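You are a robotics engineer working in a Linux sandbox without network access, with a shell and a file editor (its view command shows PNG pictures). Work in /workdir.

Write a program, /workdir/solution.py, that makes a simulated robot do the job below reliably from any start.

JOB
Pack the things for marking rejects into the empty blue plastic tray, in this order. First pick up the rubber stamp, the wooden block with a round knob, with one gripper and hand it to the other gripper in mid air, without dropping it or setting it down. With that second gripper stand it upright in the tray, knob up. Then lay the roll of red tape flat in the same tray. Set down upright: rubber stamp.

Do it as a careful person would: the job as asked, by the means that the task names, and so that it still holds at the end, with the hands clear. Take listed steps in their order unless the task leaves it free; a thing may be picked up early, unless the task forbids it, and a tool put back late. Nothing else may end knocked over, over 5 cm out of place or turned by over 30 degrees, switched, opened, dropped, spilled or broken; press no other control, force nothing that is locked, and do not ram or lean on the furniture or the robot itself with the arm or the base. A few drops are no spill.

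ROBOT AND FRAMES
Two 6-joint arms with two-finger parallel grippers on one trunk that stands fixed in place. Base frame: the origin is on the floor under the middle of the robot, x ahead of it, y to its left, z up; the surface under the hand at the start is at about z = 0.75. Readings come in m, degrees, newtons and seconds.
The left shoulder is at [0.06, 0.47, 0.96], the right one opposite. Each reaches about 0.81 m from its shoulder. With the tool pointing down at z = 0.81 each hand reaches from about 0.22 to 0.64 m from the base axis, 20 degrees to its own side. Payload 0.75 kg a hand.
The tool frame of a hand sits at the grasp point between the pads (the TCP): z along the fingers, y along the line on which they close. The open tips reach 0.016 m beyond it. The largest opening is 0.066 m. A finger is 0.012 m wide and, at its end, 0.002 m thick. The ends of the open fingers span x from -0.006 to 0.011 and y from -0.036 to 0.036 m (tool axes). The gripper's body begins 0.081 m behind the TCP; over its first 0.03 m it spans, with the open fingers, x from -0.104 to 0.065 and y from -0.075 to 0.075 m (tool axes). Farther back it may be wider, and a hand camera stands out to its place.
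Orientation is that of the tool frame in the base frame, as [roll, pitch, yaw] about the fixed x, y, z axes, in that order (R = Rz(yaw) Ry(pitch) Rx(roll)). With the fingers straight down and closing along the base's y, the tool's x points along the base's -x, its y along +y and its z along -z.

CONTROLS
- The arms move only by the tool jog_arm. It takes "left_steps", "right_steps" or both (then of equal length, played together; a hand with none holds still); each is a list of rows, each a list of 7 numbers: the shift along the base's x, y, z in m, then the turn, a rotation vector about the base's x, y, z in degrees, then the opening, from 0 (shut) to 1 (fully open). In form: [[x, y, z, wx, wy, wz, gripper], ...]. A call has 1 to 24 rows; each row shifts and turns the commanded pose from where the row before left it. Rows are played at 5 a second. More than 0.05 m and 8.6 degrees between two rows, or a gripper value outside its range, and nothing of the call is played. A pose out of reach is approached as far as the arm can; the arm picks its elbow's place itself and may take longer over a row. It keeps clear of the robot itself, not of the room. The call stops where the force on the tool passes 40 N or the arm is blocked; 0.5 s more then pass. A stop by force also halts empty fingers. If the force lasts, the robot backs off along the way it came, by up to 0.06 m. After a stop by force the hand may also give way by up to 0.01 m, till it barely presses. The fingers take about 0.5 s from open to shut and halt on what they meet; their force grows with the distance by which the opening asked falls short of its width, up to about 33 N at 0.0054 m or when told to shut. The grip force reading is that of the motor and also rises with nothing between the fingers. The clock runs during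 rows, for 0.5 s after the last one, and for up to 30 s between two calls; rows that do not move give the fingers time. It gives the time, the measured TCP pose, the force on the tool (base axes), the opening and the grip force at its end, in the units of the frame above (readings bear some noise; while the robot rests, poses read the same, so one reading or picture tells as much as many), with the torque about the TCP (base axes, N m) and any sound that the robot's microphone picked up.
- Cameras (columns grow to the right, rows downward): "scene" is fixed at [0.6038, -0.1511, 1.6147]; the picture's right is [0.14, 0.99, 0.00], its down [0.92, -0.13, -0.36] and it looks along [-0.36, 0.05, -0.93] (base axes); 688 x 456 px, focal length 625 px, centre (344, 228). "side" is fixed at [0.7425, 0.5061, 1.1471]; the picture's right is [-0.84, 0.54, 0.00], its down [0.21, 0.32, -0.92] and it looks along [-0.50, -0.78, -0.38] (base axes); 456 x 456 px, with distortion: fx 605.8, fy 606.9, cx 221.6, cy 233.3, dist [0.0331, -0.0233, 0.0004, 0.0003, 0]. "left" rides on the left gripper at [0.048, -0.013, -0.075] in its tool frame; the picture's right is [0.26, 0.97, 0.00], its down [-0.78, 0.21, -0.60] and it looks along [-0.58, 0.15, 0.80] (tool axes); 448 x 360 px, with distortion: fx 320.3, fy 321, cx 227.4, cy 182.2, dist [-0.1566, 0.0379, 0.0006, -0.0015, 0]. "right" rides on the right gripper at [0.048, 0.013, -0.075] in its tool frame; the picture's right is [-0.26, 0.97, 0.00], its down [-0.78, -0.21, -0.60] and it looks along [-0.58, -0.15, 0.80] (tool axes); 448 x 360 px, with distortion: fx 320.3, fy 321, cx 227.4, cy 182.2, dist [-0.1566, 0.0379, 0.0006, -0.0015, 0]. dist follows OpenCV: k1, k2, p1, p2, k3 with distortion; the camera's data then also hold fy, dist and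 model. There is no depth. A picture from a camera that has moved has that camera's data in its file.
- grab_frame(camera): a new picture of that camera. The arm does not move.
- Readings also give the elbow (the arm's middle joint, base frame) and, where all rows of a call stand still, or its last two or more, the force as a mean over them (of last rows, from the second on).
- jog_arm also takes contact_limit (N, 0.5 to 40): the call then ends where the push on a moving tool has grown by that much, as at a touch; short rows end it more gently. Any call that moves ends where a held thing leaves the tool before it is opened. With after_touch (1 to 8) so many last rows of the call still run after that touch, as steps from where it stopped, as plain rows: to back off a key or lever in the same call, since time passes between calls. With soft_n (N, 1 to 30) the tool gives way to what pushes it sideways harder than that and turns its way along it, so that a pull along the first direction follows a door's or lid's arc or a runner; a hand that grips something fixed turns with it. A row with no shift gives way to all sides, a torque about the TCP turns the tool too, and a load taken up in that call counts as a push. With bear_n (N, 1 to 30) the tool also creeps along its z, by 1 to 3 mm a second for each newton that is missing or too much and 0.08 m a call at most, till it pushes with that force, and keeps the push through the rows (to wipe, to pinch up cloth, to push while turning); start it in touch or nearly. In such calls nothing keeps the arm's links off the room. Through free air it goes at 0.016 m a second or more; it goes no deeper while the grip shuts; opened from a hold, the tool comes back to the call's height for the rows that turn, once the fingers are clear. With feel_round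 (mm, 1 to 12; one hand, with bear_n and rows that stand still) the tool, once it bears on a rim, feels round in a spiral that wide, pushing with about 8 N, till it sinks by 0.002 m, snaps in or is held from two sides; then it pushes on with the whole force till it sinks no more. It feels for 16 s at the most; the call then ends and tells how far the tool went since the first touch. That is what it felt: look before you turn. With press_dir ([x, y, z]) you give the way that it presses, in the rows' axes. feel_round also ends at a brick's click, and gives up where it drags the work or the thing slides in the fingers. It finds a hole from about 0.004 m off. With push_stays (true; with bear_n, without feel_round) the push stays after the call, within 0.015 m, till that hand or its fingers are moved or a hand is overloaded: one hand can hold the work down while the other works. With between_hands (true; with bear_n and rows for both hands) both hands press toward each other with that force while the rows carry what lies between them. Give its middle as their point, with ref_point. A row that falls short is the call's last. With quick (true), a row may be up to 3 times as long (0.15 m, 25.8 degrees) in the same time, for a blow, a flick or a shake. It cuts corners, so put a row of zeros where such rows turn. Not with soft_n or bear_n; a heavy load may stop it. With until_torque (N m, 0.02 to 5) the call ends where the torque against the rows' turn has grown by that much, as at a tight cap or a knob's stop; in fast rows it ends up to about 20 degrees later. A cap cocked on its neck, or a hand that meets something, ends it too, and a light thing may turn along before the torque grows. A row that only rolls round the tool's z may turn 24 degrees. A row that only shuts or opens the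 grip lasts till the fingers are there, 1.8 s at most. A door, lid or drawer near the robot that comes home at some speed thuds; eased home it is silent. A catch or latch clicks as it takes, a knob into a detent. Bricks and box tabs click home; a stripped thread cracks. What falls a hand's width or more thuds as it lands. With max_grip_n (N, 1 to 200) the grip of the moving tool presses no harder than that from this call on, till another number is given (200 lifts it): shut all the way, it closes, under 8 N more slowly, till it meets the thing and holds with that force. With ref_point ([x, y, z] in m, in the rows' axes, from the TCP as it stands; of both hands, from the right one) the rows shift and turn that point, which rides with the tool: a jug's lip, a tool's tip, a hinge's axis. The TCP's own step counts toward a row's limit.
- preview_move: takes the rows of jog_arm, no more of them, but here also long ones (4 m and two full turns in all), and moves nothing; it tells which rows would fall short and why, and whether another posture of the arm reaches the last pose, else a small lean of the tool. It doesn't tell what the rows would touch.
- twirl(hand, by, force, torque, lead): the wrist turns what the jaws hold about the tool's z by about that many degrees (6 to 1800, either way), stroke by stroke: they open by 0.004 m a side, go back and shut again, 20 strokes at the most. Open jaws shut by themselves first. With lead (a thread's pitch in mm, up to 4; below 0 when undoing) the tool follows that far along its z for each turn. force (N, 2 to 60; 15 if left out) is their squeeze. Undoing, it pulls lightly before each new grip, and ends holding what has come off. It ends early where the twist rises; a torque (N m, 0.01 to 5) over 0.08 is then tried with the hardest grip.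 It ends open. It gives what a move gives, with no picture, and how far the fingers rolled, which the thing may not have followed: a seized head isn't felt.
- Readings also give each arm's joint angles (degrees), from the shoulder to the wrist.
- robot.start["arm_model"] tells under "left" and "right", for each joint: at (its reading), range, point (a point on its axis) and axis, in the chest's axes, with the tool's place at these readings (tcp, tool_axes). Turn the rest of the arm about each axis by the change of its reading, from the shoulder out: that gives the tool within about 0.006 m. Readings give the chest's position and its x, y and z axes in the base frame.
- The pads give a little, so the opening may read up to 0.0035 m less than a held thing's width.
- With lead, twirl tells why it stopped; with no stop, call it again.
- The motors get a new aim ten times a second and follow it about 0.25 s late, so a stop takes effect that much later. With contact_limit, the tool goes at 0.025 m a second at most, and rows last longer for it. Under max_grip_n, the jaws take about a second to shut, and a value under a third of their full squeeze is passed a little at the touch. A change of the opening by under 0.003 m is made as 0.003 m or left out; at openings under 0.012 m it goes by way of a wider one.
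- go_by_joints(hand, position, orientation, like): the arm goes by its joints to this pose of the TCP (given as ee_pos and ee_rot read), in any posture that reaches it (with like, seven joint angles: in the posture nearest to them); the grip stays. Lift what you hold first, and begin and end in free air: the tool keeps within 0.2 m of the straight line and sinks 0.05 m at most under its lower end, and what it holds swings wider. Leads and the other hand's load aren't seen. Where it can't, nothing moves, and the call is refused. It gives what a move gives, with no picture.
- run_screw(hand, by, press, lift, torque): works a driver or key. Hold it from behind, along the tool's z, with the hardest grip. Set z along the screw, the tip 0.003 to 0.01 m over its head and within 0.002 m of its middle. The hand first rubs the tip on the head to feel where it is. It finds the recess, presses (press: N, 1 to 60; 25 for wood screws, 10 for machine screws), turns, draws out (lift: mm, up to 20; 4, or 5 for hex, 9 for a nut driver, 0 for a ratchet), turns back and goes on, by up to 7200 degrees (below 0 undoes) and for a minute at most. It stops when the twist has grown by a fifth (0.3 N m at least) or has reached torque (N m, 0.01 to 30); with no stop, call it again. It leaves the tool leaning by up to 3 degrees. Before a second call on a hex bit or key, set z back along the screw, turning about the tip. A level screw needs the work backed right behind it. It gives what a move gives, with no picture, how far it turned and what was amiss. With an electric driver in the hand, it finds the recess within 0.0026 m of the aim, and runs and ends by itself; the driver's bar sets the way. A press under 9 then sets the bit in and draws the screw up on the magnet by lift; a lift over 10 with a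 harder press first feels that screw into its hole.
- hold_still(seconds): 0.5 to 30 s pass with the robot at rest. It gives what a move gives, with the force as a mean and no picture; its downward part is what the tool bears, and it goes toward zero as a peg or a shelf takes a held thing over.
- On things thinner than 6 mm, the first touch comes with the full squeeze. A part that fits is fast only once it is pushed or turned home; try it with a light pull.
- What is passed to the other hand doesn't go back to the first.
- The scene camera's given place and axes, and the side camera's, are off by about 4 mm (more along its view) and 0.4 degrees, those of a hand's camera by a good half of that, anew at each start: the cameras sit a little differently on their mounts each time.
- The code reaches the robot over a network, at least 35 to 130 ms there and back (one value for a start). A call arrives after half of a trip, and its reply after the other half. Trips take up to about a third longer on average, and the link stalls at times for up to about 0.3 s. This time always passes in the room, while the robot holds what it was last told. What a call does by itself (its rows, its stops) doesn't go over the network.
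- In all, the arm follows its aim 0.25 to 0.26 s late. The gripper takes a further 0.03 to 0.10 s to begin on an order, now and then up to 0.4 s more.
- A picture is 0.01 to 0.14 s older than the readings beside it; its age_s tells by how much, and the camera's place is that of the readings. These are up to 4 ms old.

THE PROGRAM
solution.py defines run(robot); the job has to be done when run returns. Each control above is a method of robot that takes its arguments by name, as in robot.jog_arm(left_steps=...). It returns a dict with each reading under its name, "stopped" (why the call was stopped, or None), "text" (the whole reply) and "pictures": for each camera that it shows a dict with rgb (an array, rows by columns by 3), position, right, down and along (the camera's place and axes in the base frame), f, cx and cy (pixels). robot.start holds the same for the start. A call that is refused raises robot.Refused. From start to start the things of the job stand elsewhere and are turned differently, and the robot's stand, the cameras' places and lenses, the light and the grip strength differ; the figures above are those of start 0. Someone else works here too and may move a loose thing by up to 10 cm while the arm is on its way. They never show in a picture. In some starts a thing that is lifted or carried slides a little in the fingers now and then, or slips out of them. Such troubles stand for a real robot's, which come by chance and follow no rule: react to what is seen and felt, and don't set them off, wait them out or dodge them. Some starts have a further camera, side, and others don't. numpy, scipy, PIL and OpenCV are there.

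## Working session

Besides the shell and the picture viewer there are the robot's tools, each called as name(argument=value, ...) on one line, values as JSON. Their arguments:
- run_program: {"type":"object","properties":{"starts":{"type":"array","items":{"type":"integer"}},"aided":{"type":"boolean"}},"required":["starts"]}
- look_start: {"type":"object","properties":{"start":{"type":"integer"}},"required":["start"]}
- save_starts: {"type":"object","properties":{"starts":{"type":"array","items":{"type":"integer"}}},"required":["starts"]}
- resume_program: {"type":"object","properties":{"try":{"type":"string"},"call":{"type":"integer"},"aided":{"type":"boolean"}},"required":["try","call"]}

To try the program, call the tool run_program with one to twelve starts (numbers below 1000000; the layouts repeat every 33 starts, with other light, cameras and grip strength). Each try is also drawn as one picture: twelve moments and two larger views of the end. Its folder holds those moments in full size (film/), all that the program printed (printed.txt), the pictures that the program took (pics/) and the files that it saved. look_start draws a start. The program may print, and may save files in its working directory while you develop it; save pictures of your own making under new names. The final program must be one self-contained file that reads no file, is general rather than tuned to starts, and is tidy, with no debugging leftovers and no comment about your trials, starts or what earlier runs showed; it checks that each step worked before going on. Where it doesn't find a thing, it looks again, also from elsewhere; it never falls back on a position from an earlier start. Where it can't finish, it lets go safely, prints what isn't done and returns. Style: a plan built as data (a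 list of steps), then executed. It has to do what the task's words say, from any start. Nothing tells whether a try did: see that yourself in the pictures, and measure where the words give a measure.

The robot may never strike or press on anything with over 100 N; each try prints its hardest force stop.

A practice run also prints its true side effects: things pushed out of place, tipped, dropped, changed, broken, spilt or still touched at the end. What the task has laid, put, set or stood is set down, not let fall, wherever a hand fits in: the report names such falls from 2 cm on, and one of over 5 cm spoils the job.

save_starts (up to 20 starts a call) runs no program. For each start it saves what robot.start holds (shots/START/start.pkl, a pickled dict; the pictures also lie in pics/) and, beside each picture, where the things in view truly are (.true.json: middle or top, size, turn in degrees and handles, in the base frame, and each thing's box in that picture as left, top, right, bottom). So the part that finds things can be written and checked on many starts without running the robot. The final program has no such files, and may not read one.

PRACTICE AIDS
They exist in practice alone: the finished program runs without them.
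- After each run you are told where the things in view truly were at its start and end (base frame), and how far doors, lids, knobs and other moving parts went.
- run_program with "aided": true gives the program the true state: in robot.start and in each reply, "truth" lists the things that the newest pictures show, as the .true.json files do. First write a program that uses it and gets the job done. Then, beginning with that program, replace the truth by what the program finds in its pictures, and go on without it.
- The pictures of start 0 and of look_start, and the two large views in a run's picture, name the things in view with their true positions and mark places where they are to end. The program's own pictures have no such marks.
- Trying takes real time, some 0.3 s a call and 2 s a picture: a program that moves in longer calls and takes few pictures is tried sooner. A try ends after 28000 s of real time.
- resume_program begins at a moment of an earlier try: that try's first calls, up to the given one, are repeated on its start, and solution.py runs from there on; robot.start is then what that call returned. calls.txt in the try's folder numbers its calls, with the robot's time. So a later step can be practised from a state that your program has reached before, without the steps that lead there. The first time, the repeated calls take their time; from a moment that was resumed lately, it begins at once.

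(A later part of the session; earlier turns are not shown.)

```bash
cd /workdir; cat src/e_grasps.py src/f_hand.py src/g_job.py
```

```text
# ---------------------------------------------------------------- choosing grasps and places

TRAY_FLOOR = 3 * MM
TRAY_INSIDE = MM * np.array([97.0, 67.0])
TAPE_RADIUS = 31 * MM
TAPE_WALL = 23.5 * MM
KNOB_RELEASE = 42 * MM
BLOCK_OPENING = 56 * MM
BLOCK_RELEASE = 44 * MM
WALL_OPENING = 34 * MM
BLOCK_LEAN = 40


def knob_grasp(stamp, heading, lean):
    """The tool on the knob; heading and lean count from the stamp's length and its upright."""
    return stamp @ backed(pointing(KNOB, heading, lean), 1 * MM)


def block_grasp(stamp):
    """The tool astride the block's forward end, leaning away from the knob."""
    return stamp @ pointing(MM * np.array([30, 0, 20]), 180, BLOCK_LEAN)


def wall_grasp(tape, heading, lean, side):
    """The tool on the roll's wall, with one finger in the hole and the other outside."""
    tool = tape @ pointing((0, 0, 0), heading, lean)
    fingertip = apply(tool, MM * np.array([2.5, 0, 16]))
    aim = apply(tape, MM * np.array([0, 0, 8])) + side * TAPE_WALL * tool[:3, 1] + 0.1 * MM * lean * np.cross(tool[:3, 1], tape[:3, 2])
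    return shifted(tool, aim - fingertip)


def cheapest(options):
    """The (cost, choice) pair of least cost."""
    return min(options, key=lambda option: option[0])


def hands_apart(giver, taker):
    """Clearance between the two grippers while the left closes in and the right lets go."""
    stages = [(giver, 31 * MM, backed(taker, 15 * MM), BLOCK_OPENING),
              (giver, 31 * MM, taker, BLOCK_OPENING), (giver, 31 * MM, taker, 30 * MM),
              (giver, KNOB_RELEASE, taker, 30 * MM)]
    return min(gripper(left_opening).clearance(left, apply(right, gripper(right_opening).points))
               for right, right_opening, left, left_opening in stages)


@lru_cache(maxsize=None)
def handover_cost(heading, lean):
    """Cost of a knob grasp for the room it leaves the other hand at the block's better end."""
    heading = (heading + 90) % 180 - 90
    return shortfall(hands_apart(knob_grasp(pose(), heading, lean), block_grasp(pose())), 3 * MM, 14 * MM)


def hand_cost(arm, tool, opening, tall, low, clutter=45 * MM):
    """Cost of a tool pose: the arm's strain and its nearness to tall things and to low ones."""
    return (arm.strain(tool) + shortfall(arm.clearance(tool, opening, tall), 10 * MM, 40 * MM)
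            + shortfall(gripper(opening).clearance(tool, low), 3 * MM, 15 * MM)
            + shortfall(HOUSING.height(tool), clutter - 12 * MM, clutter + 8 * MM))


def choose_knob_grasp(arm, stamp, tall, low):
    options = []
    for heading, lean in product(range(0, 360, 10), (45, 50, 55, 60)):
        tool = knob_grasp(stamp, heading, lean)
        if arm.strain(tool) < 50:
            off_length = abs((heading + 90) % 180 - 90)
            cost = (hand_cost(arm, tool, FULL_OPENING, tall, low) + handover_cost(heading, lean)
                    + 0.5 * hand_cost(arm, backed(tool, 70 * MM), FULL_OPENING, tall, low)
                    + 0.3 * (off_length / 90) ** 2 + 0.03 * abs(lean - 55) / 5)
            options.append((cost, (heading, lean)))
    return cheapest(options + [(np.inf, None)])


def choose_meeting(right, left, held, bench, tall):
    """The pose over the bench at which the stamp, held so in the right hand, is offered."""
    options = []
    for x, y, yaw, tilt in product(np.arange(0.36, 0.5, 0.04), np.arange(-0.16, 0, 0.04),
                                   range(40, 141, 10), (0, -12, -24)):
        stamp = pose((x, y, BENCH_Z + 0.09), turn((0, tilt, 0)) @ turn(UP * yaw))
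        giver, taker = stamp @ inverse(held), block_grasp(stamp)
        inland = cv2.pointPolygonTest(bench, (x, y), True)
        options.append((right.strain(giver) + left.strain(taker) + 0.5 * (tilt / 24) ** 2
                        + shortfall(inland, 20 * MM, 100 * MM), stamp))

    def crowding(stamp):
        giver, taker = stamp @ inverse(held), block_grasp(stamp)
        return sum(0.5 * arm.strain(backed(tool, 60 * MM)) + shortfall(HOUSING.height(tool), 60 * MM, 90 * MM)
                   + shortfall(arm.clearance(tool, BLOCK_OPENING, tall), 30 * MM, 70 * MM)
                   + shortfall(arm.clearance(backed(tool, 60 * MM), BLOCK_OPENING, tall), 30 * MM, 70 * MM)
                   for arm, tool in ((right, giver), (left, taker)))

    options.sort(key=lambda option: option[0])
    return cheapest((cost + crowding(stamp), stamp) for cost, stamp in options[:150])


def wall_margin(tray, points):
    return (TRAY_INSIDE - np.abs(apply(inverse(tray), points)[:, :2])).min()


def floor_spots(tray, spacing=10):
    return [apply(tray, (x * MM, y * MM, TRAY_FLOOR))
            for x, y in product(range(-60, 61, spacing), range(-30, 31, spacing))]


def level_distance(spots, points):
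    """For each spot, how far the nearest of the points is, seen from above."""
    if not len(points):
        return np.ones(len(spots))
    return np.linalg.norm(np.asarray(spots)[:, None, :2] - points[None, :, :2], axis=2).min(1)


def tape_room(tray, spots, taken):
    """For each spot, the free margin round a roll that lies there."""
    walls = (TRAY_INSIDE - np.abs(apply(inverse(tray), spots)[:, :2])).min(1)
    return np.minimum(walls, level_distance(spots, taken)) - TAPE_RADIUS


def choose_stamp_place(left, tray, held, marks, tall):
    """The stamp's pose in the tray, within reach and leaving room for the tape."""
    spots = floor_spots(tray)
    walls = apply(tray, solid(TRAY).points)
    toward = heading_of(tray[:3, 3] - left.shoulder)
    footprint = box((-31, 0, 31), (-16, 16), (0,))
    options = []
    for spot, swing in product(spots, range(-45, 46, 15)):
        stamp = pose(spot, turn(UP * (toward + swing + 180)))
        tool = stamp @ inverse(held)
        foot = apply(stamp, footprint)
        margin = min(wall_margin(tray, foot), level_distance(foot, marks).min())
        cost = (left.strain(tool) + shortfall(margin, 8 * MM, 30 * MM) + 0.1 * (swing / 45) ** 2
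                + shortfall(tape_room(tray, spots, np.vstack([foot, marks])).max(), 6 * MM, 24 * MM))
        options.append((cost, stamp))
    options.sort(key=lambda option: option[0])
    return cheapest(
        (cost + shortfall(gripper(BLOCK_RELEASE).clearance(stamp @ inverse(held), walls), 3 * MM, 18 * MM)
         + shortfall(left.clearance(stamp @ inverse(held), BLOCK_RELEASE, tall), 15 * MM, 40 * MM), stamp)
        for cost, stamp in options[:300])


def choose_tape_place(right, tray, held, taken, tall):
    """The tape's pose in the tray, for a roll that sits so in the right hand."""
    spots = floor_spots(tray)
    room = tape_room(tray, spots, taken)
    walls = apply(tray, solid(TRAY).points)
    toward = heading_of(tray[:3, 3] - right.shoulder) - heading_of(inverse(held)[:3, 1]) + 90
    options = []
    for index, swing in product(np.argsort(-room)[:8], range(-45, 46, 15)):
        tape = pose(spots[index], turn(UP * (toward + swing)))
        tool = tape @ inverse(held)
        cost = right.strain(tool) + shortfall(room[index], 4 * MM, 24 * MM) + 0.1 * (swing / 45) ** 2
        if cost < 30:
            cost += (shortfall(gripper(WALL_OPENING).clearance(tool, walls), 2 * MM, 15 * MM)
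                     + shortfall(right.clearance(tool, WALL_OPENING, tall), 8 * MM, 35 * MM))
        options.append((cost, tape))
    return cheapest(options)


def choose_wall_grasp(right, tape, tray, taken, tall, low):
    """The most upright grasp on the roll that also reaches its place in the tray."""
    options = []
    for lean, side in product(range(10, 41, 5), (-1, 1)):
        held = inverse(wall_grasp(pose(), 0, lean, side))
        placing = choose_tape_place(right, tray, held, taken, tall)[0] + (lean / 40) ** 2
        for heading in range(0, 360, 15):
            tool = wall_grasp(tape, heading, lean, side)
            if right.strain(tool) < 30:
                cost = (hand_cost(right, tool, WALL_OPENING, tall, low, 35 * MM)
                        + 0.5 * hand_cost(right, shifted(tool, 80 * MM * UP), WALL_OPENING, tall, low)
                        + 0.2 * (angle_between(tool[:3, 2] * (1, 1, 0), (tape[:3, 3] - right.shoulder) * (1, 1, 0)) / 90) ** 2)
                options.append((cost + placing, (heading, lean, side)))
    return cheapest(options + [(np.inf, None)])


# ---------------------------------------------------------------- moving a hand

class Setback(Exception):
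    """A step did not work."""


class Hand:
    """One arm with its gripper and its latest readings."""

    def __init__(self, robot, side):
        self.robot, self.side = robot, side
        self.arm = ArmModel(robot.start["arm_model"][side], np.asarray(robot.start["chest position"]))
        self.reading = robot.start
        self.asked_opening = self.opening

    @property
    def tool(self):
        axes = Rotation.from_euler("xyz", self.reading[self.side + "_ee_rot"], degrees=True).as_matrix()
        return pose(self.reading[self.side + "_ee_pos"], axes)

    @property
    def opening(self):
        return self.reading[self.side + "_opening"]

    def play(self, steps, **options):
        """Play steps of shift and turn; the reason for a stop, or None."""
        grip = min(1.0, self.asked_opening / FULL_OPENING)
        rows = [[float(value) for value in (*step, grip)] for step in steps]
        for first in range(0, len(rows), 24):
            self.reading = self.robot.jog_arm(**{self.side + "_steps": rows[first:first + 24]}, **options)
            if self.reading["stopped"]:
                return self.reading["stopped"]
        return None

    def jog(self, goal, speed, **options):
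        """One straight, eased move from the pose that is read to the goal."""
        way = np.append(goal[:3, 3] - self.tool[:3, 3], turn_between(self.tool, goal))
        count = int(max(np.linalg.norm(way[:3]) / (0.2 * speed), np.linalg.norm(way[3:]) / 6)) + 1
        shares = np.array([0.35, 0.7] + [1] * (count - 2) + [0.7, 0.35] if count > 2 else [1] * count)
        return self.play(np.outer(shares / shares.sum(), way), **options)

    def move(self, goal, speed=0.12, tolerance=15 * MM):
        """Go to the goal, and make up for the soft joints till the readings are within tolerance."""
        for _ in range(6):
            stopped = self.jog(goal, speed)
            if stopped:
                raise Setback(f"the {self.side} arm was stopped: {stopped}")
            if gap(self.tool, goal) < tolerance:
                return
        if gap(self.tool, goal) > tolerance + 8 * MM:
            raise Setback(f"the {self.side} arm fell short of its goal")

    def grip(self, opening):
        self.asked_opening = opening
        self.play(np.zeros((3, 6)))

    def wait(self, seconds=0.5):
        self.reading = self.robot.hold_still(seconds=seconds)


# ---------------------------------------------------------------- the job

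NO_POINTS = np.zeros((0, 3))
PARKED = {"left": pointing((0.30, 0.27, 1.05), -40, 15), "right": pointing((0.28, -0.33, 1.07), 30, 10)}
HUB = {"left": np.array([0.36, 0.10, 1.0]), "right": np.array([0.33, -0.17, 1.0])}


class Job:
    def __init__(self, robot):
        self.robot = robot
        self.left, self.right = Hand(robot, "left"), Hand(robot, "right")
        self.places = {}
        self.bench = None
        self.marks = NO_POINTS
        self.held = None
        self.load = None

    def view(self, camera):
        return View(self.robot.grab_frame(camera=camera)["pictures"][camera])

    def points(self, *things):
        return np.vstack([NO_POINTS] + [apply(self.places[thing], solid(thing).points)
                                        for thing in things if thing in self.places])

    def travel(self, hand, goal, speed=0.12):
        start, obstacles = hand.tool, self.points(*self.places)
        def cost(route):
            poses = [between(a, b, share) for a, b in zip([start] + route, route) for share in np.linspace(0.1, 1, 8)]
            return (max(shortfall(hand.arm.clearance(tool, FULL_OPENING, obstacles), 15 * MM, 45 * MM) for tool in poses)
                    + 0.1 * max(hand.arm.strain(tool) for tool in poses) + 0.05 * len(route))
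        hub = pose(HUB[hand.side], between(start, goal, 0.5)[:3, :3])
        routes = [first + middle + last + [goal] for first in ([], [shifted(start, 0.08 * UP)], [backed(start, 0.06)])
                  for middle in ([], [hub]) for last in ([], [shifted(goal, 0.08 * UP)])]
        for waypoint in min(routes, key=cost):
            hand.move(waypoint, speed, 25 * MM)

    def park(self, hand):
        self.travel(hand, PARKED[hand.side])

    def survey(self):
        self.park(self.left)
        self.park(self.right)
        view = self.view("scene")
        for thing in (STAMP, TAPE, TRAY, BOTTLE):
            self.places[thing] = search_bench(view, thing).pose
        self.bench = bench_outline(view)
        self.marks = floor_marks(view, self.places[TRAY])

    def look(self, hand, thing, guesses, reach, doubt):
        return sight(self.view(hand.side), thing, guesses, reach, doubt)

    def close_in(self, hand, thing, where, grasp, offsets):
        """Step toward a grasp on a thing, sighting it anew at each offset; its last pose."""
        reach, doubt = 45 * MM, (0.015,) * 3 + (4,) * 3
        for offset in offsets:
            found = self.look(hand, thing, [where], reach, doubt)
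            where = found.pose
            reach, doubt = 12 * MM, (0.004,) * 3 + (1.5,) * 3
            hand.move(offset(grasp(where)), 0.06, 2 * MM)
        return where

    def pick_stamp(self):
        right, stamp = self.right, self.places[STAMP]
        _, (heading, lean) = choose_knob_grasp(right.arm, stamp, self.points(BOTTLE), self.points(TRAY, TAPE))
        grasp = lambda where: knob_grasp(where, heading, lean)
        self.travel(right, shifted(backed(grasp(stamp), 90 * MM), -5 * MM * UP))
        stamp = self.close_in(right, STAMP, stamp, grasp, [lambda t: backed(t, 50 * MM), lambda t: backed(t, 25 * MM), lambda t: t, lambda t: t])
        right.grip(0)
        self.look(right, STAMP, [stamp], 8 * MM, (0.004,) * 3 + (2,) * 3)
        self.held = inverse(knob_grasp(pose(), (heading + 90) % 180 - 90, lean))
        del self.places[STAMP]
        right.move(shifted(right.tool, 70 * MM * UP), 0.06)
        self.look(right, STAMP, [right.tool @ self.held], 8 * MM, (0.004,) * 3 + (2,) * 3)

    def hand_over(self):
        left, right = self.left, self.right
        _, meeting = choose_meeting(right.arm, left.arm, self.held, self.bench, self.points(BOTTLE))
        self.travel(right, meeting @ inverse(self.held), 0.08)
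        right.move(meeting @ inverse(self.held), 0.08, 6 * MM)
        stamp = right.tool @ self.held
        left.grip(BLOCK_OPENING)
        left.move(backed(block_grasp(stamp), 90 * MM))
        stamp = self.close_in(left, STAMP, stamp, block_grasp, [lambda t: backed(t, 55 * MM), lambda t: backed(t, 25 * MM), lambda t: t, lambda t: t])
        left.grip(0)
        self.look(left, STAMP, [stamp], 8 * MM, (0.004,) * 3 + (2,) * 3)
        self.view("side")
        right.wait()
        right.grip(KNOB_RELEASE)
        right.move(backed(right.tool, 60 * MM), 0.06)
        left.wait()
        self.held = inverse(left.tool) @ self.look(left, STAMP, [stamp], 8 * MM, (0.004,) * 3 + (2,) * 3).pose
        self.park(right)

    def set_down(self, hand, thing, goal):
        tool = goal @ inverse(self.held)
        hand.move(shifted(tool, 60 * MM * UP), 0.08, 4 * MM)
        self.look(hand, TRAY, [self.places[TRAY]], 30 * MM, (0.015,) * 3 + (3,) * 3)
        hand.move(shifted(tool, 25 * MM * UP), 0.05, 4 * MM)
        self.look(hand, TRAY, [self.places[TRAY]], 30 * MM, (0.015,) * 3 + (3,) * 3)
        for _ in range(14):
            hand.play([[0, 0, -1.5 * MM, 0, 0, 0]] * 2)
        self.look(hand, TRAY, [self.places[TRAY]], 30 * MM, (0.015,) * 3 + (3,) * 3)

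    def place_stamp(self):
        left = self.left
        _, goal = choose_stamp_place(left.arm, self.places[TRAY], self.held, self.marks, self.points(BOTTLE))
        self.set_down(left, STAMP, goal)
        left.grip(BLOCK_RELEASE)
        left.move(backed(left.tool, 60 * MM), 0.05)
        self.look(left, TRAY, [self.places[TRAY]], 30 * MM, (0.015,) * 3 + (3,) * 3)
        self.park(left)
        self.places[STAMP] = search_bench(self.view("scene"), STAMP).pose

    def pick_tape(self):
        right, tape = self.right, self.places[TAPE]
        _, (heading, lean, side) = choose_wall_grasp(right.arm, tape, self.places[TRAY], np.vstack([self.marks, self.points(STAMP)]), self.points(BOTTLE, STAMP), self.points(TRAY))
        grasp = lambda where: wall_grasp(where, heading, lean, side)
        right.grip(FULL_OPENING)
        self.travel(right, backed(grasp(tape), 70 * MM))
        tape = self.close_in(right, TAPE, tape, grasp, [lambda t: backed(t, 40 * MM)])
        right.grip(WALL_OPENING)
        tape = self.close_in(right, TAPE, tape, grasp, [lambda t: backed(t, 20 * MM), lambda t: t, lambda t: t])
        right.grip(0)
        self.held = inverse(wall_grasp(pose(), 0, lean, side))
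        del self.places[TAPE]
        right.move(shifted(right.tool, 90 * MM * UP), 0.06)
        self.look(right, TAPE, [right.tool @ self.held], 8 * MM, (0.004,) * 3 + (4,) * 3)

    def place_tape(self):
        right = self.right
        _, goal = choose_tape_place(right.arm, self.places[TRAY], self.held, np.vstack([self.marks, self.points(STAMP)]), self.points(BOTTLE, STAMP))
        self.travel(right, shifted(goal @ inverse(self.held), 100 * MM * UP), 0.08)
        self.set_down(right, TAPE, goal)
        right.grip(WALL_OPENING)
        right.move(backed(right.tool, 60 * MM), 0.05)
        self.park(right)


def run(robot):
    job = Job(robot)
    for step in (job.survey, job.pick_stamp, job.hand_over, job.place_stamp, job.pick_tape, job.place_tape):
        print(step.__name__)
        step()
```

```bash
cd /workdir/dev; cat build.sh tail.py show.py util.py t_plan.py
```

```text
#!/bin/bash
# build.sh [tail]  -> dev/sol.py (library) and solution.py (with optional dev tail)
cd /workdir; cat src/[a-z]_*.py > dev/sol.py
if [ "$1" = lib ]; then exit; fi
cp dev/sol.py solution.py
if [ -n "$1" ]; then cat dev/$1 >> solution.py; fi


# ---- dev instrumentation
import pickle as _pk, traceback as _tb, sys as _sys
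_LOG=[]; _SIGHTS=[]
class _Proxy:
    def __init__(s,r): s._r=r; s.start=r.start; s.Refused=r.Refused; s.n=0
    def __getattr__(s,name):
        f=getattr(s._r,name)
        def g(**k):
            r=f(**k); s.n+=1; _LOG.append((name,k,{a:b for a,b in r.items()}))
            if name=='jog_arm':
                h='left' if 'left_steps' in k else 'right'; rows=np.array(k[h+'_steps'])
                print('   #%d %s n%d d%s w%s g%.2f -> %s F%s op%.1f gf%.0f %s'%(s.n,h[0],len(rows),np.round(rows[:,:3].sum(0)*1e3,1),np.round(rows[:,3:6].sum(0)).astype(int),rows[-1,6],np.round(np.array(r[h+'_ee_pos'])*1e3,1),np.round(r[h+'_ft_force']).astype(int),r[h+'_opening']*1e3,r[h+'_grip_force'],r['stopped'] or ''), *[l for l in r['text'].split('\n') if 'sound' in l or 'heard' in l])
            return r
        return g
_sight=sight
def sight(view,thing,guesses,*a,**k):
    f=_sight(view,thing,guesses,*a,**k)
    g=min(guesses,key=lambda q:gap(q,f.pose)+1e-3*np.linalg.norm(turn_between(q,f.pose)))
    tr=[t for t in _LOG[-1][2].get('truth',[]) if t['name'].split()[-1]==thing.name.split()[-1]] if _LOG else []
    print('  SEE %d %s @%s d%s w%s c%.2f e%.2f s%.2f'%(len(_SIGHTS),thing.name,np.round(f.pose[:3,3]*1e3).astype(int),np.round((f.pose[:3,3]-g[:3,3])*1e3,1),np.round(turn_between(g,f.pose),1),f.colour,f.edges,f.shown),*[(t['centre'],t.get('yaw'),t.get('tilt'),t.get('foot_top_z')) for t in tr])
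    _SIGHTS.append(dict(call=getattr(view,'call',None),thing=thing.name,pose=f.pose,guesses=guesses,args=a,kw=k,q=(f.colour,f.edges,f.shown)))
    return f
_View=View
class View(_View):
    def __init__(s,p):
        super().__init__(p); s.call=len(_LOG)-1
_run=run
def run(robot):
    try: _run(_Proxy(robot))
    except Exception: _tb.print_exc(file=_sys.stdout)
    finally: _pk.dump((_LOG,_SIGHTS,dict(robot.start)),open('log.pkl','wb'))
# show.py run [first last] : overlays of sightings
from util import *
import sol,sys
d=glob.glob(f'/workdir/runs/{int(sys.argv[1]):03d}_*')[0]
L,S,st=pickle.load(open(d+'/log.pkl','rb'))
TH={t.name:t for t in (sol.STAMP,sol.TAPE,sol.TRAY,sol.BOTTLE)}
idx=eval(sys.argv[2]) if len(sys.argv)>2 else range(len(S))
out=[]
for i in idx:
    s=S[i]; p=list(L[s['call']][2]['pictures'].values())[0]; v=sol.View(p)
    im=overlay(v,[(TH[s['thing']],s['pose'])])[16:-16,16:-16]
    if im.shape[1]>480: im=cv2.resize(im,(480,int(480*im.shape[0]/im.shape[1])),interpolation=cv2.INTER_AREA)
    im=np.ascontiguousarray(im[:392]); cv2.putText(im,'%d %s %.2f %.2f %.2f'%(i,s['thing'],*s['q']),(5,20),0,.6,(0,255,255),2); out.append(im)
grid(out,4,'/workdir/dev/a.png')
import pickle,cv2,numpy as np,json,glob
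def grid(ims,n,path,size=None):
    if size: ims=[cv2.resize(i,size,interpolation=cv2.INTER_CUBIC) for i in ims]
    h=max(i.shape[0] for i in ims); w=max(i.shape[1] for i in ims)
    ims=[cv2.copyMakeBorder(i,0,h-i.shape[0],0,w-i.shape[1],0) for i in ims]
    while len(ims)%n: ims.append(np.zeros_like(ims[0]))
    cv2.imwrite(path,np.vstack([np.hstack(ims[i:i+n]) for i in range(0,len(ims),n)]))
def bgr(p): return np.ascontiguousarray(p['rgb'][:,:,::-1])
def shot(s): return pickle.load(open(f'/workdir/shots/{s}/start.pkl','rb'))
def truth(s):
    T={}
    for f in glob.glob(f'/workdir/shots/{s}/pics/*.true.json'):
        for t in json.load(open(f))['things']: T[t['name']]=t
    return T
def axes(p): return np.array([p['right'],p['down'],p['along']])
def proj(p,X):
    c=(np.atleast_2d(X)-p['position'])@axes(p).T
    x,y=c[:,0]/c[:,2],c[:,1]/c[:,2]
    k=p.get('dist',np.zeros(5)); r2=x*x+y*y; g=1+k[0]*r2+k[1]*r2**2+k[4]*r2**3
    return np.column_stack([p['f']*(x*g+2*k[2]*x*y+k[3]*(r2+2*x*x))+p['cx'],p.get('fy',p['f'])*(y*g+k[2]*(r2+2*y*y)+2*k[3]*x*y)+p['cy']])
def rays(p,uv):
    K=np.array([[p['f'],0,p['cx']],[0,p.get('fy',p['f']),p['cy']],[0,0,1]])
    n=cv2.undistortPoints(np.asarray(uv,float).reshape(-1,1,2),K,np.asarray(p.get('dist',np.zeros(5)),float)).reshape(-1,2)
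    return np.column_stack([n,np.ones(len(n))])@np.linalg.inv(axes(p)).T
def overlay(view,items,scale=1):
    import sol
    im=np.ascontiguousarray((np.clip(view.rgb*view.inside[...,None],0,1)**0.8*255).astype(np.uint8)[:,:,::-1])
    if scale!=1: im=cv2.resize(im,None,fx=scale,fy=scale,interpolation=cv2.INTER_CUBIC)
    for th,P,*c in items:
        _,px,_=sol.contour(view,th,P)
        for u in (px+0.5)*scale-0.5:
            x,y=np.round(u).astype(int)
            if 0<=x<im.shape[1] and 0<=y<im.shape[0]: im[y,x]=c[0] if c else (255,255,0)
    return im
NAMES={'stamp':'rubber stamp','tape':'insulating tape','tray':'finished goods tray','spray bottle':'flux cleaner spray'}
from util import *
from sol import *
import time,sys
d=shot(0); R=ArmModel(d['arm_model']['right'],np.array(d['chest position'])); Lf=ArmModel(d['arm_model']['left'],np.array(d['chest position']))
print(R.upper,R.fore,R.hand,R.most_pitch,Lf.most_pitch)
for lean in (45,50,55,60): print(lean,[round(1e3*hands_apart(knob_grasp(pose(),h,lean),block_grasp(pose()))) for h in range(0,100,10)])
def P(T,n,dy=0): t=T[n]; return flat(*t['centre'][:2],t['yaw']+dy)
for s in range(33):
    t0=time.time()
    T=truth(s); st=P(T,'rubber stamp'); tp=P(T,'insulating tape'); tr=P(T,'finished goods tray',90); bo=shifted(P(T,'flux cleaner spray',180),(-.006,-.006,0))
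    tall=apply(bo,solid(BOTTLE).points); low=np.vstack([apply(tr,solid(TRAY).points),apply(tp,solid(TAPE).points)])
    c,(h,l)=choose_knob_grasp(R,st,tall,low); tool=knob_grasp(st,h,l)
    line='%2d pick c%.2f h%4.0f d%3d l%d clr%3.0f str%.1f'%(s,c,heading_of(tool[:3,2]),(h+90)%180-90,l,1e3*R.clearance(tool,FULL_OPENING,tall),R.strain(tool))
    held=inverse(knob_grasp(pose(),(h+90)%180-90,l))
    spots=[(a*tp[:2,3]+(1-a)*tr[:2,3]) for a in (0.5,0.7,0.9)]
    c,m=choose_meeting(R,Lf,held,spots,tall)
    line+=' |meet c%.2f %.2f %.2f %.2f y%3.0f'%(c,*m[:3,3],heading_of(m[:3,0]))
    held=inverse(block_grasp(pose())); marks=np.zeros((0,3))
    c,p=choose_stamp_place(Lf,tr,held,marks,tall); u=apply(inverse(tr),p[:3,3])*1e3
    line+=' |place c%.2f %3.0f %3.0f h%3.0f w%2.0f str%.1f'%(c,u[0],u[1],heading_of(-p[:3,0]),1e3*gripper(BLOCK_RELEASE).clearance(block_grasp(p),apply(tr,solid(TRAY).points)),Lf.strain(block_grasp(p)))
    sp=apply(p,solid(STAMP).points); tall2=np.vstack([tall,sp])
    c,(h,l,sd)=choose_wall_grasp(R,tp,tr,sp,tall2,apply(tr,solid(TRAY).points)); tool=wall_grasp(tp,h,l,sd)
    c2,q=choose_tape_place(R,tr,inverse(wall_grasp(pose(),0,l,sd)),sp,tall2); u=apply(inverse(tr),q[:3,3])*1e3
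    line+=' |tape c%.2f h%4.0f l%d s%2d clr%3.0f c%.2f %3.0f %3.0f h%3.0f'%(c,heading_of(tool[:3,2]),l,sd,1e3*R.clearance(tool,WALL_OPENING,tall),c2,u[0],u[1],heading_of(q[:3,0]))
    print(line,'%.0fs'%(time.time()-t0),flush=True)
```

```bash
cd /workdir; cat runs/005_start1/printed.txt | cut -c1-200; cat shots/1/pics/000_scene.true.json | head -80
```

```text
survey
   #1 l n10 d[-26.5 131.6   4.6] w[ -6 -15 -40] g1.00 -> [ 300.9  268.4 1051.2] F[ 9 -9  7] op66.0 gf0 
   #2 r n10 d[-114.3 -113.2   84.6] w[  3 -10  30] g1.00 -> [ 283.5 -327.4 1072.9] F[11  8  6] op66.0 gf0 
  SEE 0 stamp @[ 501 -101  750] d[ 0.8 -0.8 -0. ] w[0. 0. 0.] c0.92 e0.92 s0.94 ([0.506, -0.111, 0.789], 0.0, 0, [0.75, 0.828])
  SEE 1 tape @[ 438 -151  750] d[37.6 48.6  0. ] w[0.  0.  2.1] c0.89 e0.84 s0.97 ([0.443, -0.161, 0.759], -138.0, 0, [0.75, 0.769])
  SEE 2 tray @[547  54 750] d[ 46.6 -46.4  -0. ] w[ 0.  -0.  -2.8] c0.91 e0.96 s1.00 ([0.552, 0.042, 0.765], -135.0, 0, [0.75, 0.78])
  SEE 3 spray bottle @[ 596 -209  750] d[-4.1 -9.4 -0. ] w[0. 0. 5.] c0.59 e0.68 s0.26
pick_stamp
   #4 r n17 d[ 142.8  226.6 -213.7] w[ 11 -44 -29] g1.00 -> [ 421.8 -108.1  856.3] F[ -5 -14   4] op66.0 gf0 
  SEE 4 stamp @[ 521 -128  752] d[ 20.2 -27.6   2.3] w[-2.5 -0.3 -2.5] c0.91 e0.92 s0.82 ([0.506, -0.111, 0.789], 0.0, 0, [0.75, 0.828])
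   #6 r n8 d[ 57.2 -14.4 -13.1] w[-2  0 -3] g1.00 -> [ 477.8 -120.7  843.5] F[ -9 -13   4] op66.0 gf0 
   #7 r n1 d[ 1.2 -1.8 -0.3] w[0 0 0] g1.00 -> [ 479.  -121.7  843.3] F[-6 -9  5] op66.0 gf0 
  SEE 5 stamp @[ 519 -127  750] d[-1.8  0.9 -2.3] w[0.4 0.2 0.6] c0.80 e0.90 s0.41 ([0.506, -0.111, 0.789], 0.0, 0, [0.75, 0.828])
   #9 r n5 d[ 18.9  -2.2 -16.5] w[0 0 1] g1.00 -> [ 497.8 -125.9  826.3] F[-10 -11   7] op66.0 gf0 
   #10 r n1 d[0.1 2.  0.5] w[0 0 0] g1.00 -> [ 498.4 -123.6  826.8] F[-8 -7  4] op66.0 gf0 
  SEE 6 stamp @[ 519 -126  749] d[-0.   1.5 -0.6] w[0.1 0.2 0.3] c0.66 e0.80 s0.44 ([0.506, -0.111, 0.789], 0.0, 0, [0.75, 0.828])
   #12 r n5 d[ 20.2  -0.2 -15. ] w[0 0 0] g1.00 -> [ 517.1 -123.7  811.7] F[-12 -11   6] op66.0 gf0 
  SEE 7 stamp @[ 522 -126  748] d[ 2.7  0.4 -1.7] w[-0.2 -0.  -0.2] c0.58 e0.62 s0.49 ([0.506, -0.111, 0.789], 0.0, 0, [0.75, 0.828])
   #14 r n1 d[ 4.2  0.5 -1.6] w[0 0 0] g1.00 -> [ 521.4 -123.5  810.3] F[-12 -12   5] op66.0 gf0 
   #15 r n3 d[0. 0. 0.] w[0 0 0] g0.00 -> [ 522.8 -122.2  810.1] F[-8 -9  4] op26.4 gf22 
  SEE 8 stamp @[ 527 -126  746] d[ 5.2 -1.  -1.4] w[ 0.1 -0.6  0.4] c0.64 e0.58 s0.49 ([0.507, -0.111, 0.79], 0.0, 1, [0.75, 0.829])
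   #17 r n8 d[ 0.  0. 70.] w[0 0 0] g0.00 -> [ 520.4 -124.6  855.1] F[ -1  -2 -10] op26.4 gf22 
   #18 r n5 d[ 2.4  2.4 25. ] w[ 2 -2  0] g0.00 -> [ 523.6 -121.3  879.9] F[ 3  5 -9] op26.4 gf22 
  SEE 9 stamp @[ 528 -125  817] d[ 4.1 -0.7  0.1] w[ 1.2 -0.4 -0.4] c0.61 e0.55 s0.49 ([0.51, -0.11, 0.862], 0.0, 2, [0.822, 0.902])
hand_over
   #20 r n17 d[-193.6  -48.7  120.1] w[ 1  1 46] g0.00 -> [ 335.3 -163.7 1021.5] F[ 9 12 -1] op26.4 gf22 
   #21 r n10 d[ 64.7  42.9 -38.9] w[-1 -1 45] g0.00 -> [ 337.2 -163.1 1023.4] F[-5 -4  1] op26.4 gf22 
   #22 r n9 d[ 62.8  42.3 -40.8] w[-1 -1 42] g0.00 -> [ 399.  -120.9  982. ] F[-14  -6  -2] op26.4 gf22 
   #23 r n7 d[  1.    0.1 -79.4] w[ 0 -1  1] g0.00 -> [ 402.9 -119.8  907.8] F[4 1 5] op26.4 gf22 
   #24 r n1 d[-2.9 -1.  -5.2] w[-1  1  0] g0.00 -> [ 402.4 -120.6  903.4] F[4 1 4] op26.4 gf22 
   #25 l n3 d[0. 0. 0.] w[0 0 0] g0.85 -> [ 299.8  269.7 1051.9] F[ 6 -6  5] op56.1 gf0 
   #26 l n17 d[ 102.2 -301.7 -121.8] w[-23 -12 -49] g0.85 -> [401.3 -27.5 926.7] F[-13  14  -1] op56.1 gf0 
  SEE 10 stamp @[ 399 -119  846] d[-4.3  0.4  4.7] w[ 0.1  3.2 -0.5] c0.91 e0.77 s0.92 ([0.398, -0.127, 0.878], 88.0, 0, [0.839, 0.918])
   #28 l n5 d[  0.7 -26.6 -18.7] w[ 0  3 -1] g0.85 -> [403.  -54.1 908.1] F[-14  17  -1] op56.1 gf0 
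  SEE 11 stamp @[ 398 -119  845] d[-0.7 -0.2 -0.6] w[ 0.1  0.2 -0. ] c0.89 e0.78 s0.92 ([0.398, -0.127, 0.878], 88.0, 0, [0.839, 0.917])
   #30 l n5 d[ -2.8 -19.5 -23.8] w[0 0 0] g0.85 -> [398.2 -73.7 883.5] F[-13  18   1] op56.1 gf0 
   #31 l n1 d[2.  0.1 0.8] w[0 0 0] g0.85 -> [399.3 -74.9 884.4] F[-15  17   1] op56.1 gf0 
  SEE 12 stamp @[ 398 -121  844] d[-0.2 -1.4 -1.2] w[0.4 0.2 0. ] c0.90 e0.78 s0.93 ([0.397, -0.127, 0.877], 88.0, 0, [0.838, 0.916])
   #33 l n5 d[ -0.4 -16.1 -20.3] w[0 0 0] g0.85 -> [400.6 -88.8 864.2] F[-12  16   3] op56.1 gf0 
   #34 l n1 d[-1.7 -2.2 -0.1] w[0 0 0] g0.85 -> [398.5 -90.6 862.9] F[-15  19   2] op56.1 gf0 
  SEE 13 stamp @[ 397 -120  843] d[-0.5  0.5 -0.3] w[-0.1  0.3  0.4] c0.92 e0.79 s0.91 ([0.397, -0.127, 0.877], 88.0, 0, [0.838, 0.916])
   #36 l n1 d[-0.1  0.2  0.9] w[0 0 0] g0.85 -> [398.3 -91.1 863. ] F[-15  17   3] op56.1 gf0 
   #37 l n3 d[0. 0. 0.] w[0 0 0] g0.00 -> [398.9 -91.7 863.2] F[-15  19   1] op29.0 gf22 
  SEE 14 stamp @[ 396 -121  843] d[-1.  -0.8 -0. ] w[-0.4  0.6  1.7] c0.90 e0.75 s0.92 ([0.396, -0.128, 0.877], 89.0, 2, [0.837, 0.916])
   #41 r n3 d[0. 0. 0.] w[0 0 0] g0.64 -> [ 399.6 -121.9  898.7] F[-7 -3  3] op42.2 gf0 
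   #42 r n8 d[  0.4 -49.   34.7] w[0 0 0] g0.64 -> [ 401.2 -168.8  923.2] F[14  7 -6] op42.2 gf0 
  SEE 15 stamp @[ 397 -122  843] d[-0.6 -1.5 -0.4] w[-0.3 -0.1  1.6] c0.90 e0.72 s0.94 ([0.396, -0.128, 0.877], 89.0, 2, [0.837, 0.916])
   #45 r n15 d[-121.2 -161.2  146.8] w[-41  22 -57] g0.64 -> [ 279.3 -330.  1075.3] F[  1   0 -10] op42.2 gf0 
place_stamp
   #46 l n15 d[153.9 136.1 -30.1] w[ 1 -3 33] g0.00 -> [548.9  41.7 819.4] F[ 14 -11   0] op29.0 gf22 
   #47 l n1 d[ 4.   2.2 13.7] w[ 0 -1  0] g0.00 -> [549.3  47.1 818.1] F[ 0 -1 -2] op29.0 gf22 
   #48 l n1 d[ 3.6 -3.2 15. ] w[-1 -1  0] g0.00 -> [553.1  44.  832.5] F[-1  1 -3] op29.0 gf22 
  SEE 16 tray @[547  50 753] d[ 0.5 -3.7  3.4] w[-0.1 -0.3  1.2] c0.64 e0.84 s0.20 ([0.552, 0.042, 0.765], -135.0, 0, [0.75, 0.78])
   #50 l n6 d[ -0.2  -0.1 -34.4] w[0 0 0] g0.00 -> [559.7  39.2 832.2] F[ 2 -1  5] op29.0 gf22 
   #51 l n6 d[ -6.8   4.7 -34.1] w[2 3 0] g0.00 -> [552.4  44.2 799. ] F[ 2 -2  4] op29.0 gf22 
  SEE 17 tray @[549  49 753] d[ 2.3 -4.7  3. ] w[-0.4  0.   1.1] c0.60 e0.41 s0.19 ([0.552, 0.042, 0.765], -135.0, 0, [0.75, 0.78])
   #53 l n2 d[ 0.  0. -3.] w[0 0 0] g0.00 -> [551.9  44.5 795.3] F[-2  0  4] op29.0 gf22 
   #54 l n2 d[ 0.  0. -3.] w[0 0 0] g0.00 -> [551.7  44.6 791.8] F[-2  1  6] op29.0 gf22 
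   #55 l n2 d[ 0.  0. -3.] w[0 0 0] g0.00 -> [551.5  44.8 788.6] F[-2  1  4] op29.0 gf22 
   #56 l n2 d[ 0.  0. -3.] w[0 0 0] g0.00 -> [551.4  45.  785.5] F[-2  1  3] op29.0 gf22 
   #57 l n2 d[ 0.  0. -3.] w[0 0 0] g0.00 -> [551.3  45.2 781.8] F[-2  1  6] op29.0 gf22 
   #58 l n2 d[ 0.  0. -3.] w[0 0 0] g0.00 -> [550.8  45.8 778.3] F[-8  5  6] op29.0 gf22 
   #59 l n2 d[ 0.  0. -3.] w[0 0 0] g0.00 -> [551.   45.4 776.9] F[-9  6  6] op29.0 gf22 
   #60 l n2 d[ 0.  0. -3.] w[0 0 0] g0.00 -> [551.8  45.1 776.4] F[-13   9   9] op29.0 gf22 
   #61 l n2 d[ 0.  0. -3.] w[0 0 0] g0.00 -> [552.6  44.4 776.6] F[-8  5  9] op29.0 gf22 
   #62 l n2 d[ 0.  0. -3.] w[0 0 0] g0.00 -> [553.4  43.9 776.2] F[-8  5 12] op29.0 gf22 
   #63 l n2 d[ 0.  0. -3.] w[0 0 0] g0.00 -> [554.2  43.2 776.2] F[-14  10  13] op29.0 gf22 
   #64 l n2 d[ 0.  0. -3.] w[0 0 0] g0.00 -> [555.6  42.3 775.9] F[-15  11  13] op29.0 gf22 
   #65 l n2 d[ 0.  0. -3.] w[0 0 0] g0.00 -> [556.3  41.9 775.8] F[-7  6 15] op29.0 gf22 
   #66 l n2 d[ 0.  0. -3.] w[0 0 0] g0.00 -> [556.9  41.2 775.4] F[-9  6 16] op29.0 gf22 
  SEE 18 tray @[545  53 759] d[-1.9 -0.8  8.9] w[ 1.   2.8 -0.8] c0.60 e0.31 s0.17 ([0.553, 0.042, 0.765], -135.0, 0, [0.75, 0.78])
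   #68 l n3 d[0. 0. 0.] w[0 0 0] g0.67 -> [556.6  40.9 775.6] F[-1  1  0] op44.2 gf0 
   #69 l n9 d[-21.7  33.   45.1] w[0 0 0] g0.67 -> [526.7  78.7 779.4] F[ 15 -11 -10] op44.2 gf0 
   #70 l n7 d[ 8.2 -4.8 41.3] w[-3 -2  0] g0.67 -> [532.9  75.5 816.2] F[ 5 -5 -8] op44.2 gf0 
  SEE 19 tray @[552  52 754] d[ 5.4 -1.6  3.7] w[-1.4  0.8 -0.6] c0.60 e0.64 s0.20 ([0.552, 0.045, 0.765], -137.0, 0, [0.75, 0.78])
   #72 l n18 d[-232.9  194.5  233.8] w[19 17 17] g0.67 -> [ 308.9  266.7 1070.8] F[ 2  0 -7] op44.2 gf0 
  SEE 20 stamp @[566  21 750] d[-34.3  20.9  -0. ] w[ 0.  -0.  -1.8] c0.83 e0.85 s0.95 ([0.571, 0.01, 0.791], 119.0, 0, [0.752, 0.83])
pick_tape
   #74 r n3 d[0. 0. 0.] w[0 0 0] g1.00 -> [ 279.7 -330.  1081.1] F[2 2 1] op66.0 gf0 
   #75 r n16 d[ 125.2  141.2 -251.2] w[ 22 -14  45] g1.00 -> [ 399.3 -191.9  829.9] F[-12  -7   3] op66.0 gf0 
  SEE 21 tape @[ 443 -154  748] d[ 5.4 -2.3 -2. ] w[ 1.4  0.1 -0.3] c0.93 e0.76 s0.96 ([0.443, -0.161, 0.759], -138.0, 0, [0.75, 0.769])
   #77 r n5 d[ 14.8  16.3 -27.1] w[ 1 -1  0] g1.00 -> [ 415.1 -176.7  803. ] F[-11  -7   7] op66.0 gf0 
   #78 r n3 d[0. 0. 0.] w[0 0 0] g0.52 -> [ 416.2 -175.5  803.1] F[-7 -5  6] op34.0 gf0 
  SEE 22 tape @[ 445 -154  748] d[ 2.1 -0.4  0.2] w[ 0.9 -0.5 -0.1] c0.92 e0.81 s0.93 ([0.443, -0.161, 0.759], -138.0, 0, [0.75, 0.769])
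   #80 r n2 d[  2.2  10.6 -16.6] w[1 0 0] g0.52 -> [ 417.1 -166.5  786.9] F[-10  -6   7] op34.0 gf0 
   #81 r n1 d[ 1.3  1.6 -0.4] w[0 0 0] g0.52 -> [ 418.5 -164.2  785.9] F[-10  -8   7] op34.0 gf0 
  SEE 23 tape @[ 447 -154  748] d[1.4 0.4 0.1] w[ 0.1 -0.3 -0.1] c0.90 e0.82 s0.90 ([0.443, -0.161, 0.759], -138.0, 0, [0.75, 0.769])
   #83 r n2 d[  4.   11.5 -15.2] w[ 0 -1  0] g0.52 -> [ 422.6 -152.9  772.4] F[-11  -7   9] op34.0 gf0 
  SEE 24 tape @[ 448 -154  748] d[ 1.3 -0.4  0.1] w[-0.  -0.2 -0.1] c0.89 e0.78 s0.91 ([0.443, -0.161, 0.759], -138.0, 0, [0.75, 0.769])
   #85 r n1 d[ 1.1 -0.2 -1.8] w[0 0 0] g0.52 -> [ 423.6 -151.6  771.1] F[-10  -6   8] op34.0 gf0 
   #86 r n3 d[0. 0. 0.] w[0 0 0] g0.00 -> [ 425.4 -150.8  771.7] F[-6 -4  8] op17.5 gf22 
   #87 r n10 d[ 0.  0. 90.] w[0 0 0] g0.00 -> [ 421.  -153.9  839.4] F[ -3  -1 -10] op17.5 gf22 
   #88 r n2 d[ 4.4  3.1 22.3] w[ 2 -2  0] g0.00 -> [ 426.7 -149.5  862.2] F[ 3  3 -8] op17.5 gf22 
  SEE 25 tape @[ 449 -153  841] d[-1.5 -2.5  0.4] w[ 0.  -0.6  0.1] c0.83 e0.64 s0.94 ([0.446, -0.158, 0.854], -140.0, 3, [0.843, 0.865])
place_tape
   #90 r n17 d[ 47.9 231.9  13.3] w[ -3   2 -15] g0.00 -> [478.9  82.9 885.9] F[-22 -28  -2] op15.2 gf22 
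   #91 r n6 d[ -4.3  -0.5 -50.4] w[0 2 0] g0.00 -> [477.4  84.4 843. ] F[6 5 5] op15.2 gf22 
   #92 r n1 d[-2.8 -2.  -7.5] w[0 1 0] g0.00 -> [472.5  82.2 831.7] F[7 8 3] op15.2 gf22 
   #93 r n1 d[2.1 0.2 3.8] w[0 0 0] g0.00 -> [472.7  80.2 829.9] F[-20 -24   0] op15.2 gf22 
   #94 r n1 d[1.9 2.2 5.6] w[1 0 0] g0.00 -> [473.6  81.5 832.3] F[-16 -21   2] op15.2 gf22 
  SEE 26 tray @[547  54 750] d[0. 0. 0.] w[0. 0. 0.] c0.00 e0.00 s0.00 ([0.552, 0.045, 0.765], -137.0, 0, [0.75, 0.78])
   #96 r n6 d[  1.    0.9 -31.8] w[0 0 0] g0.00 -> [476.6  86.3 812.7] F[5 8 4] op15.2 gf22 
   #97 r n2 d[ -2.   -3.9 -12.2] w[-1  1  0] g0.00 -> [474.6  82.9 800.8] F[4 6 4] op15.2 gf22 
  SEE 27 tray @[547  54 750] d[0. 0. 0.] w[0. 0. 0.] c0.00 e0.00 s0.00 ([0.552, 0.045, 0.765], -137.0, 0, [0.75, 0.78])
   #99 r n2 d[ 0.  0. -3.] w[0 0 0] g0.00 -> [474.4  82.5 796.7] F[4 5 5] op15.2 gf22 
   #100 r n2 d[ 0.  0. -3.] w[0 0 0] g0.00 -> [474.6  82.1 794.9] F[4 6 4] op15.2 gf22 
   #101 r n2 d[ 0.  0. -3.] w[0 0 0] g0.00 -> [474.3  81.5 790.7] F[-3 -3  5] op15.2 gf22 
   #102 r n2 d[ 0.  0. -3.] w[0 0 0] g0.00 -> [474.7  81.9 790.6] F[-6 -8  8] op15.2 gf22 
   #103 r n2 d[ 0.  0. -3.] w[0 0 0] g0.00 -> [475.2  82.6 790.5] F[-8 -9 10] op15.2 gf22 
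   #104 r n2 d[ 0.  0. -3.] w[0 0 0] g0.00 -> [475.8  83.2 790.3] F[-2 -2  8] op15.2 gf22 
   #105 r n2 d[ 0.  0. -3.] w[0 0 0] g0.00 -> [476.2  83.7 790.2] F[-5 -6 10] op15.2 gf22 
   #106 r n2 d[ 0.  0. -3.] w[0 0 0] g0.00 -> [476.5  84.3 790.1] F[-13 -17  14] op15.2 gf22 
   #107 r n2 d[ 0.  0. -3.] w[0 0 0] g0.00 -> [477.3  84.9 790.2] F[-10 -13  14] op15.2 gf23 
   #108 r n2 d[ 0.  0. -3.] w[0 0 0] g0.00 -> [477.9  85.7 790.1] F[-15 -18  16] op15.2 gf22 
   #109 r n2 d[ 0.  0. -3.] w[0 0 0] g0.00 -> [478.9  86.5 790.2] F[-18 -22  18] op15.2 gf22 
   #110 r n2 d[ 0.  0. -3.] w[0 0 0] g0.00 -> [479.3  87.2 789.9] F[-17 -21  20] op15.2 gf22 
   #111 r n2 d[ 0.  0. -3.] w[0 0 0] g0.00 -> [480.   87.7 790. ] F[-17 -21  20] op15.2 gf21 
   #112 r n2 d[ 0.  0. -3.] w[0 0 0] g0.00 -> [480.4  88.3 789.9] F[-19 -24  21] op15.2 gf22 
  SEE 28 tray @[547  54 750] d[0. 0. 0.] w[0. 0. 0.] c0.00 e0.00 s0.00 ([0.552, 0.046, 0.765], -137.0, 0, [0.75, 0.78])
   #114 r n3 d[0. 0. 0.] w[0 0 0] g0.52 -> [487.6  85.1 789.8] F[-1 -6 19] op33.7 gf0 
   #115 r n8 d[-17.9 -32.3  47.3] w[0 0 0] g0.52 -> [456.7  47.9 790.8] F[17 21 -2] op34.0 gf0 
   #116 r n7 d[13.   4.9 46.3] w[ 3 -3 -1] g0.52 -> [464.1  49.2 817.4] F[-2 -2 -9] op34.0 gf0 
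   #117 r n5 d[ 5.6  3.6 19.7] w[ 2 -1  0] g0.52 -> [469.4  53.4 835.7] F[ 0  2 -7] op34.0 gf0 
   #118 r n23 d[-189.4 -383.4  234.3] w[-20  20 -31] g0.52 -> [ 289.8 -322.7 1101.2] F[  0   2 -10] op34.0 gf0 
   #119 r n2 d[ -9.8  -7.3 -31.2] w[0 2 0] g0.52 -> [ 280.5 -329.7 1076.8] F[9 8 8] op34.0 gf0 
{"time_s": 0.0, "things": [{"name": "rubber stamp", "centre": [0.506, -0.111, 0.789], "size": [0.062, 0.032, 0.078], "yaw": 0.0, "tilt": 0, "foot_top_z": [0.75, 0.828], "handles": [[0.506, -0.111, 0.811]], "box": [311, 327, 351, 378]}, {"name": "finished goods tray", "centre": [0.552, 0.042, 0.765], "size": [0.14, 0.2, 0.03], "yaw": -135.0, "tilt": 0, "foot_top_z": [0.75, 0.78], "box": [376, 244, 521, 423]}, {"name": "insulating tape", "centre": [0.443, -0.161, 0.759], "size": [0.062, 0.062, 0.019], "yaw": -138.0, "tilt": 0, "foot_top_z": [0.75, 0.769], "box": [253, 303, 301, 351]}, {"name": "scouring sponge", "centre": [0.325, -0.156, 0.766], "corners": [[0.336, -0.208, 0.779], [0.378, -0.166, 0.753], [0.315, -0.103, 0.753], [0.272, -0.145, 0.753]], "top_z": 0.782, "box": [210, 209, 278, 288]}, {"name": "flux cleaner spray trigger", "centre": [0.63, -0.19, 0.93], "handles": [[0.635, -0.186, 0.925]], "moves": "turns", "axis": [-0.71, 0.71, 0.0], "pivot": [0.627, -0.193, 0.953], "now": -0.0, "shut_open": [0.0, 20.0]}, {"name": "ink pad", "centre": [0.488, -0.29, 0.758], "size": [0.11, 0.144, 0.016], "yaw": -135.0, "tilt": 0, "foot_top_z": [0.75, 0.766], "box": [143, 347, 261, 456]}, {"name": "flux cleaner spray", "centre": [0.608, -0.212, 0.862], "size": [0.099, 0.052, 0.225], "yaw": -135.0, "tilt": 0, "foot_top_z": [0.75, 0.975], "box": [237, 434, 320, 456]}, {"name": "lot card", "centre": [0.41, -0.042, 0.75], "size": [0.127, 0.076, 0.0], "yaw": -135.0, "tilt": 0, "foot_top_z":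 [0.75, 0.75], "box": [293, 230, 396, 308]}, {"name": "soldering station plug", "centre": [0.459, 0.078, 0.668], "size": [0.03, 0.047, 0.041], "yaw": -135.0, "tilt": 90, "foot_top_z": [0.645, 0.692]}, {"name": "battery tester switch", "centre": [0.638, 0.17, 0.789], "handles": [[0.636, 0.171, 0.793]], "moves": "turns", "axis": [0.5, 0.87, 0.0], "pivot": [0.641, 0.168, 0.78], "now": -24.0, "shut_open": [-24.0, 24.0], "box": [565, 337, 577, 349]}, {"name": "battery tester plug", "centre": [0.731, -0.08, 0.764], "size": [0.03, 0.047, 0.041], "yaw": -135.0, "tilt": 0, "foot_top_z": [0.743, 0.784]}]}
```

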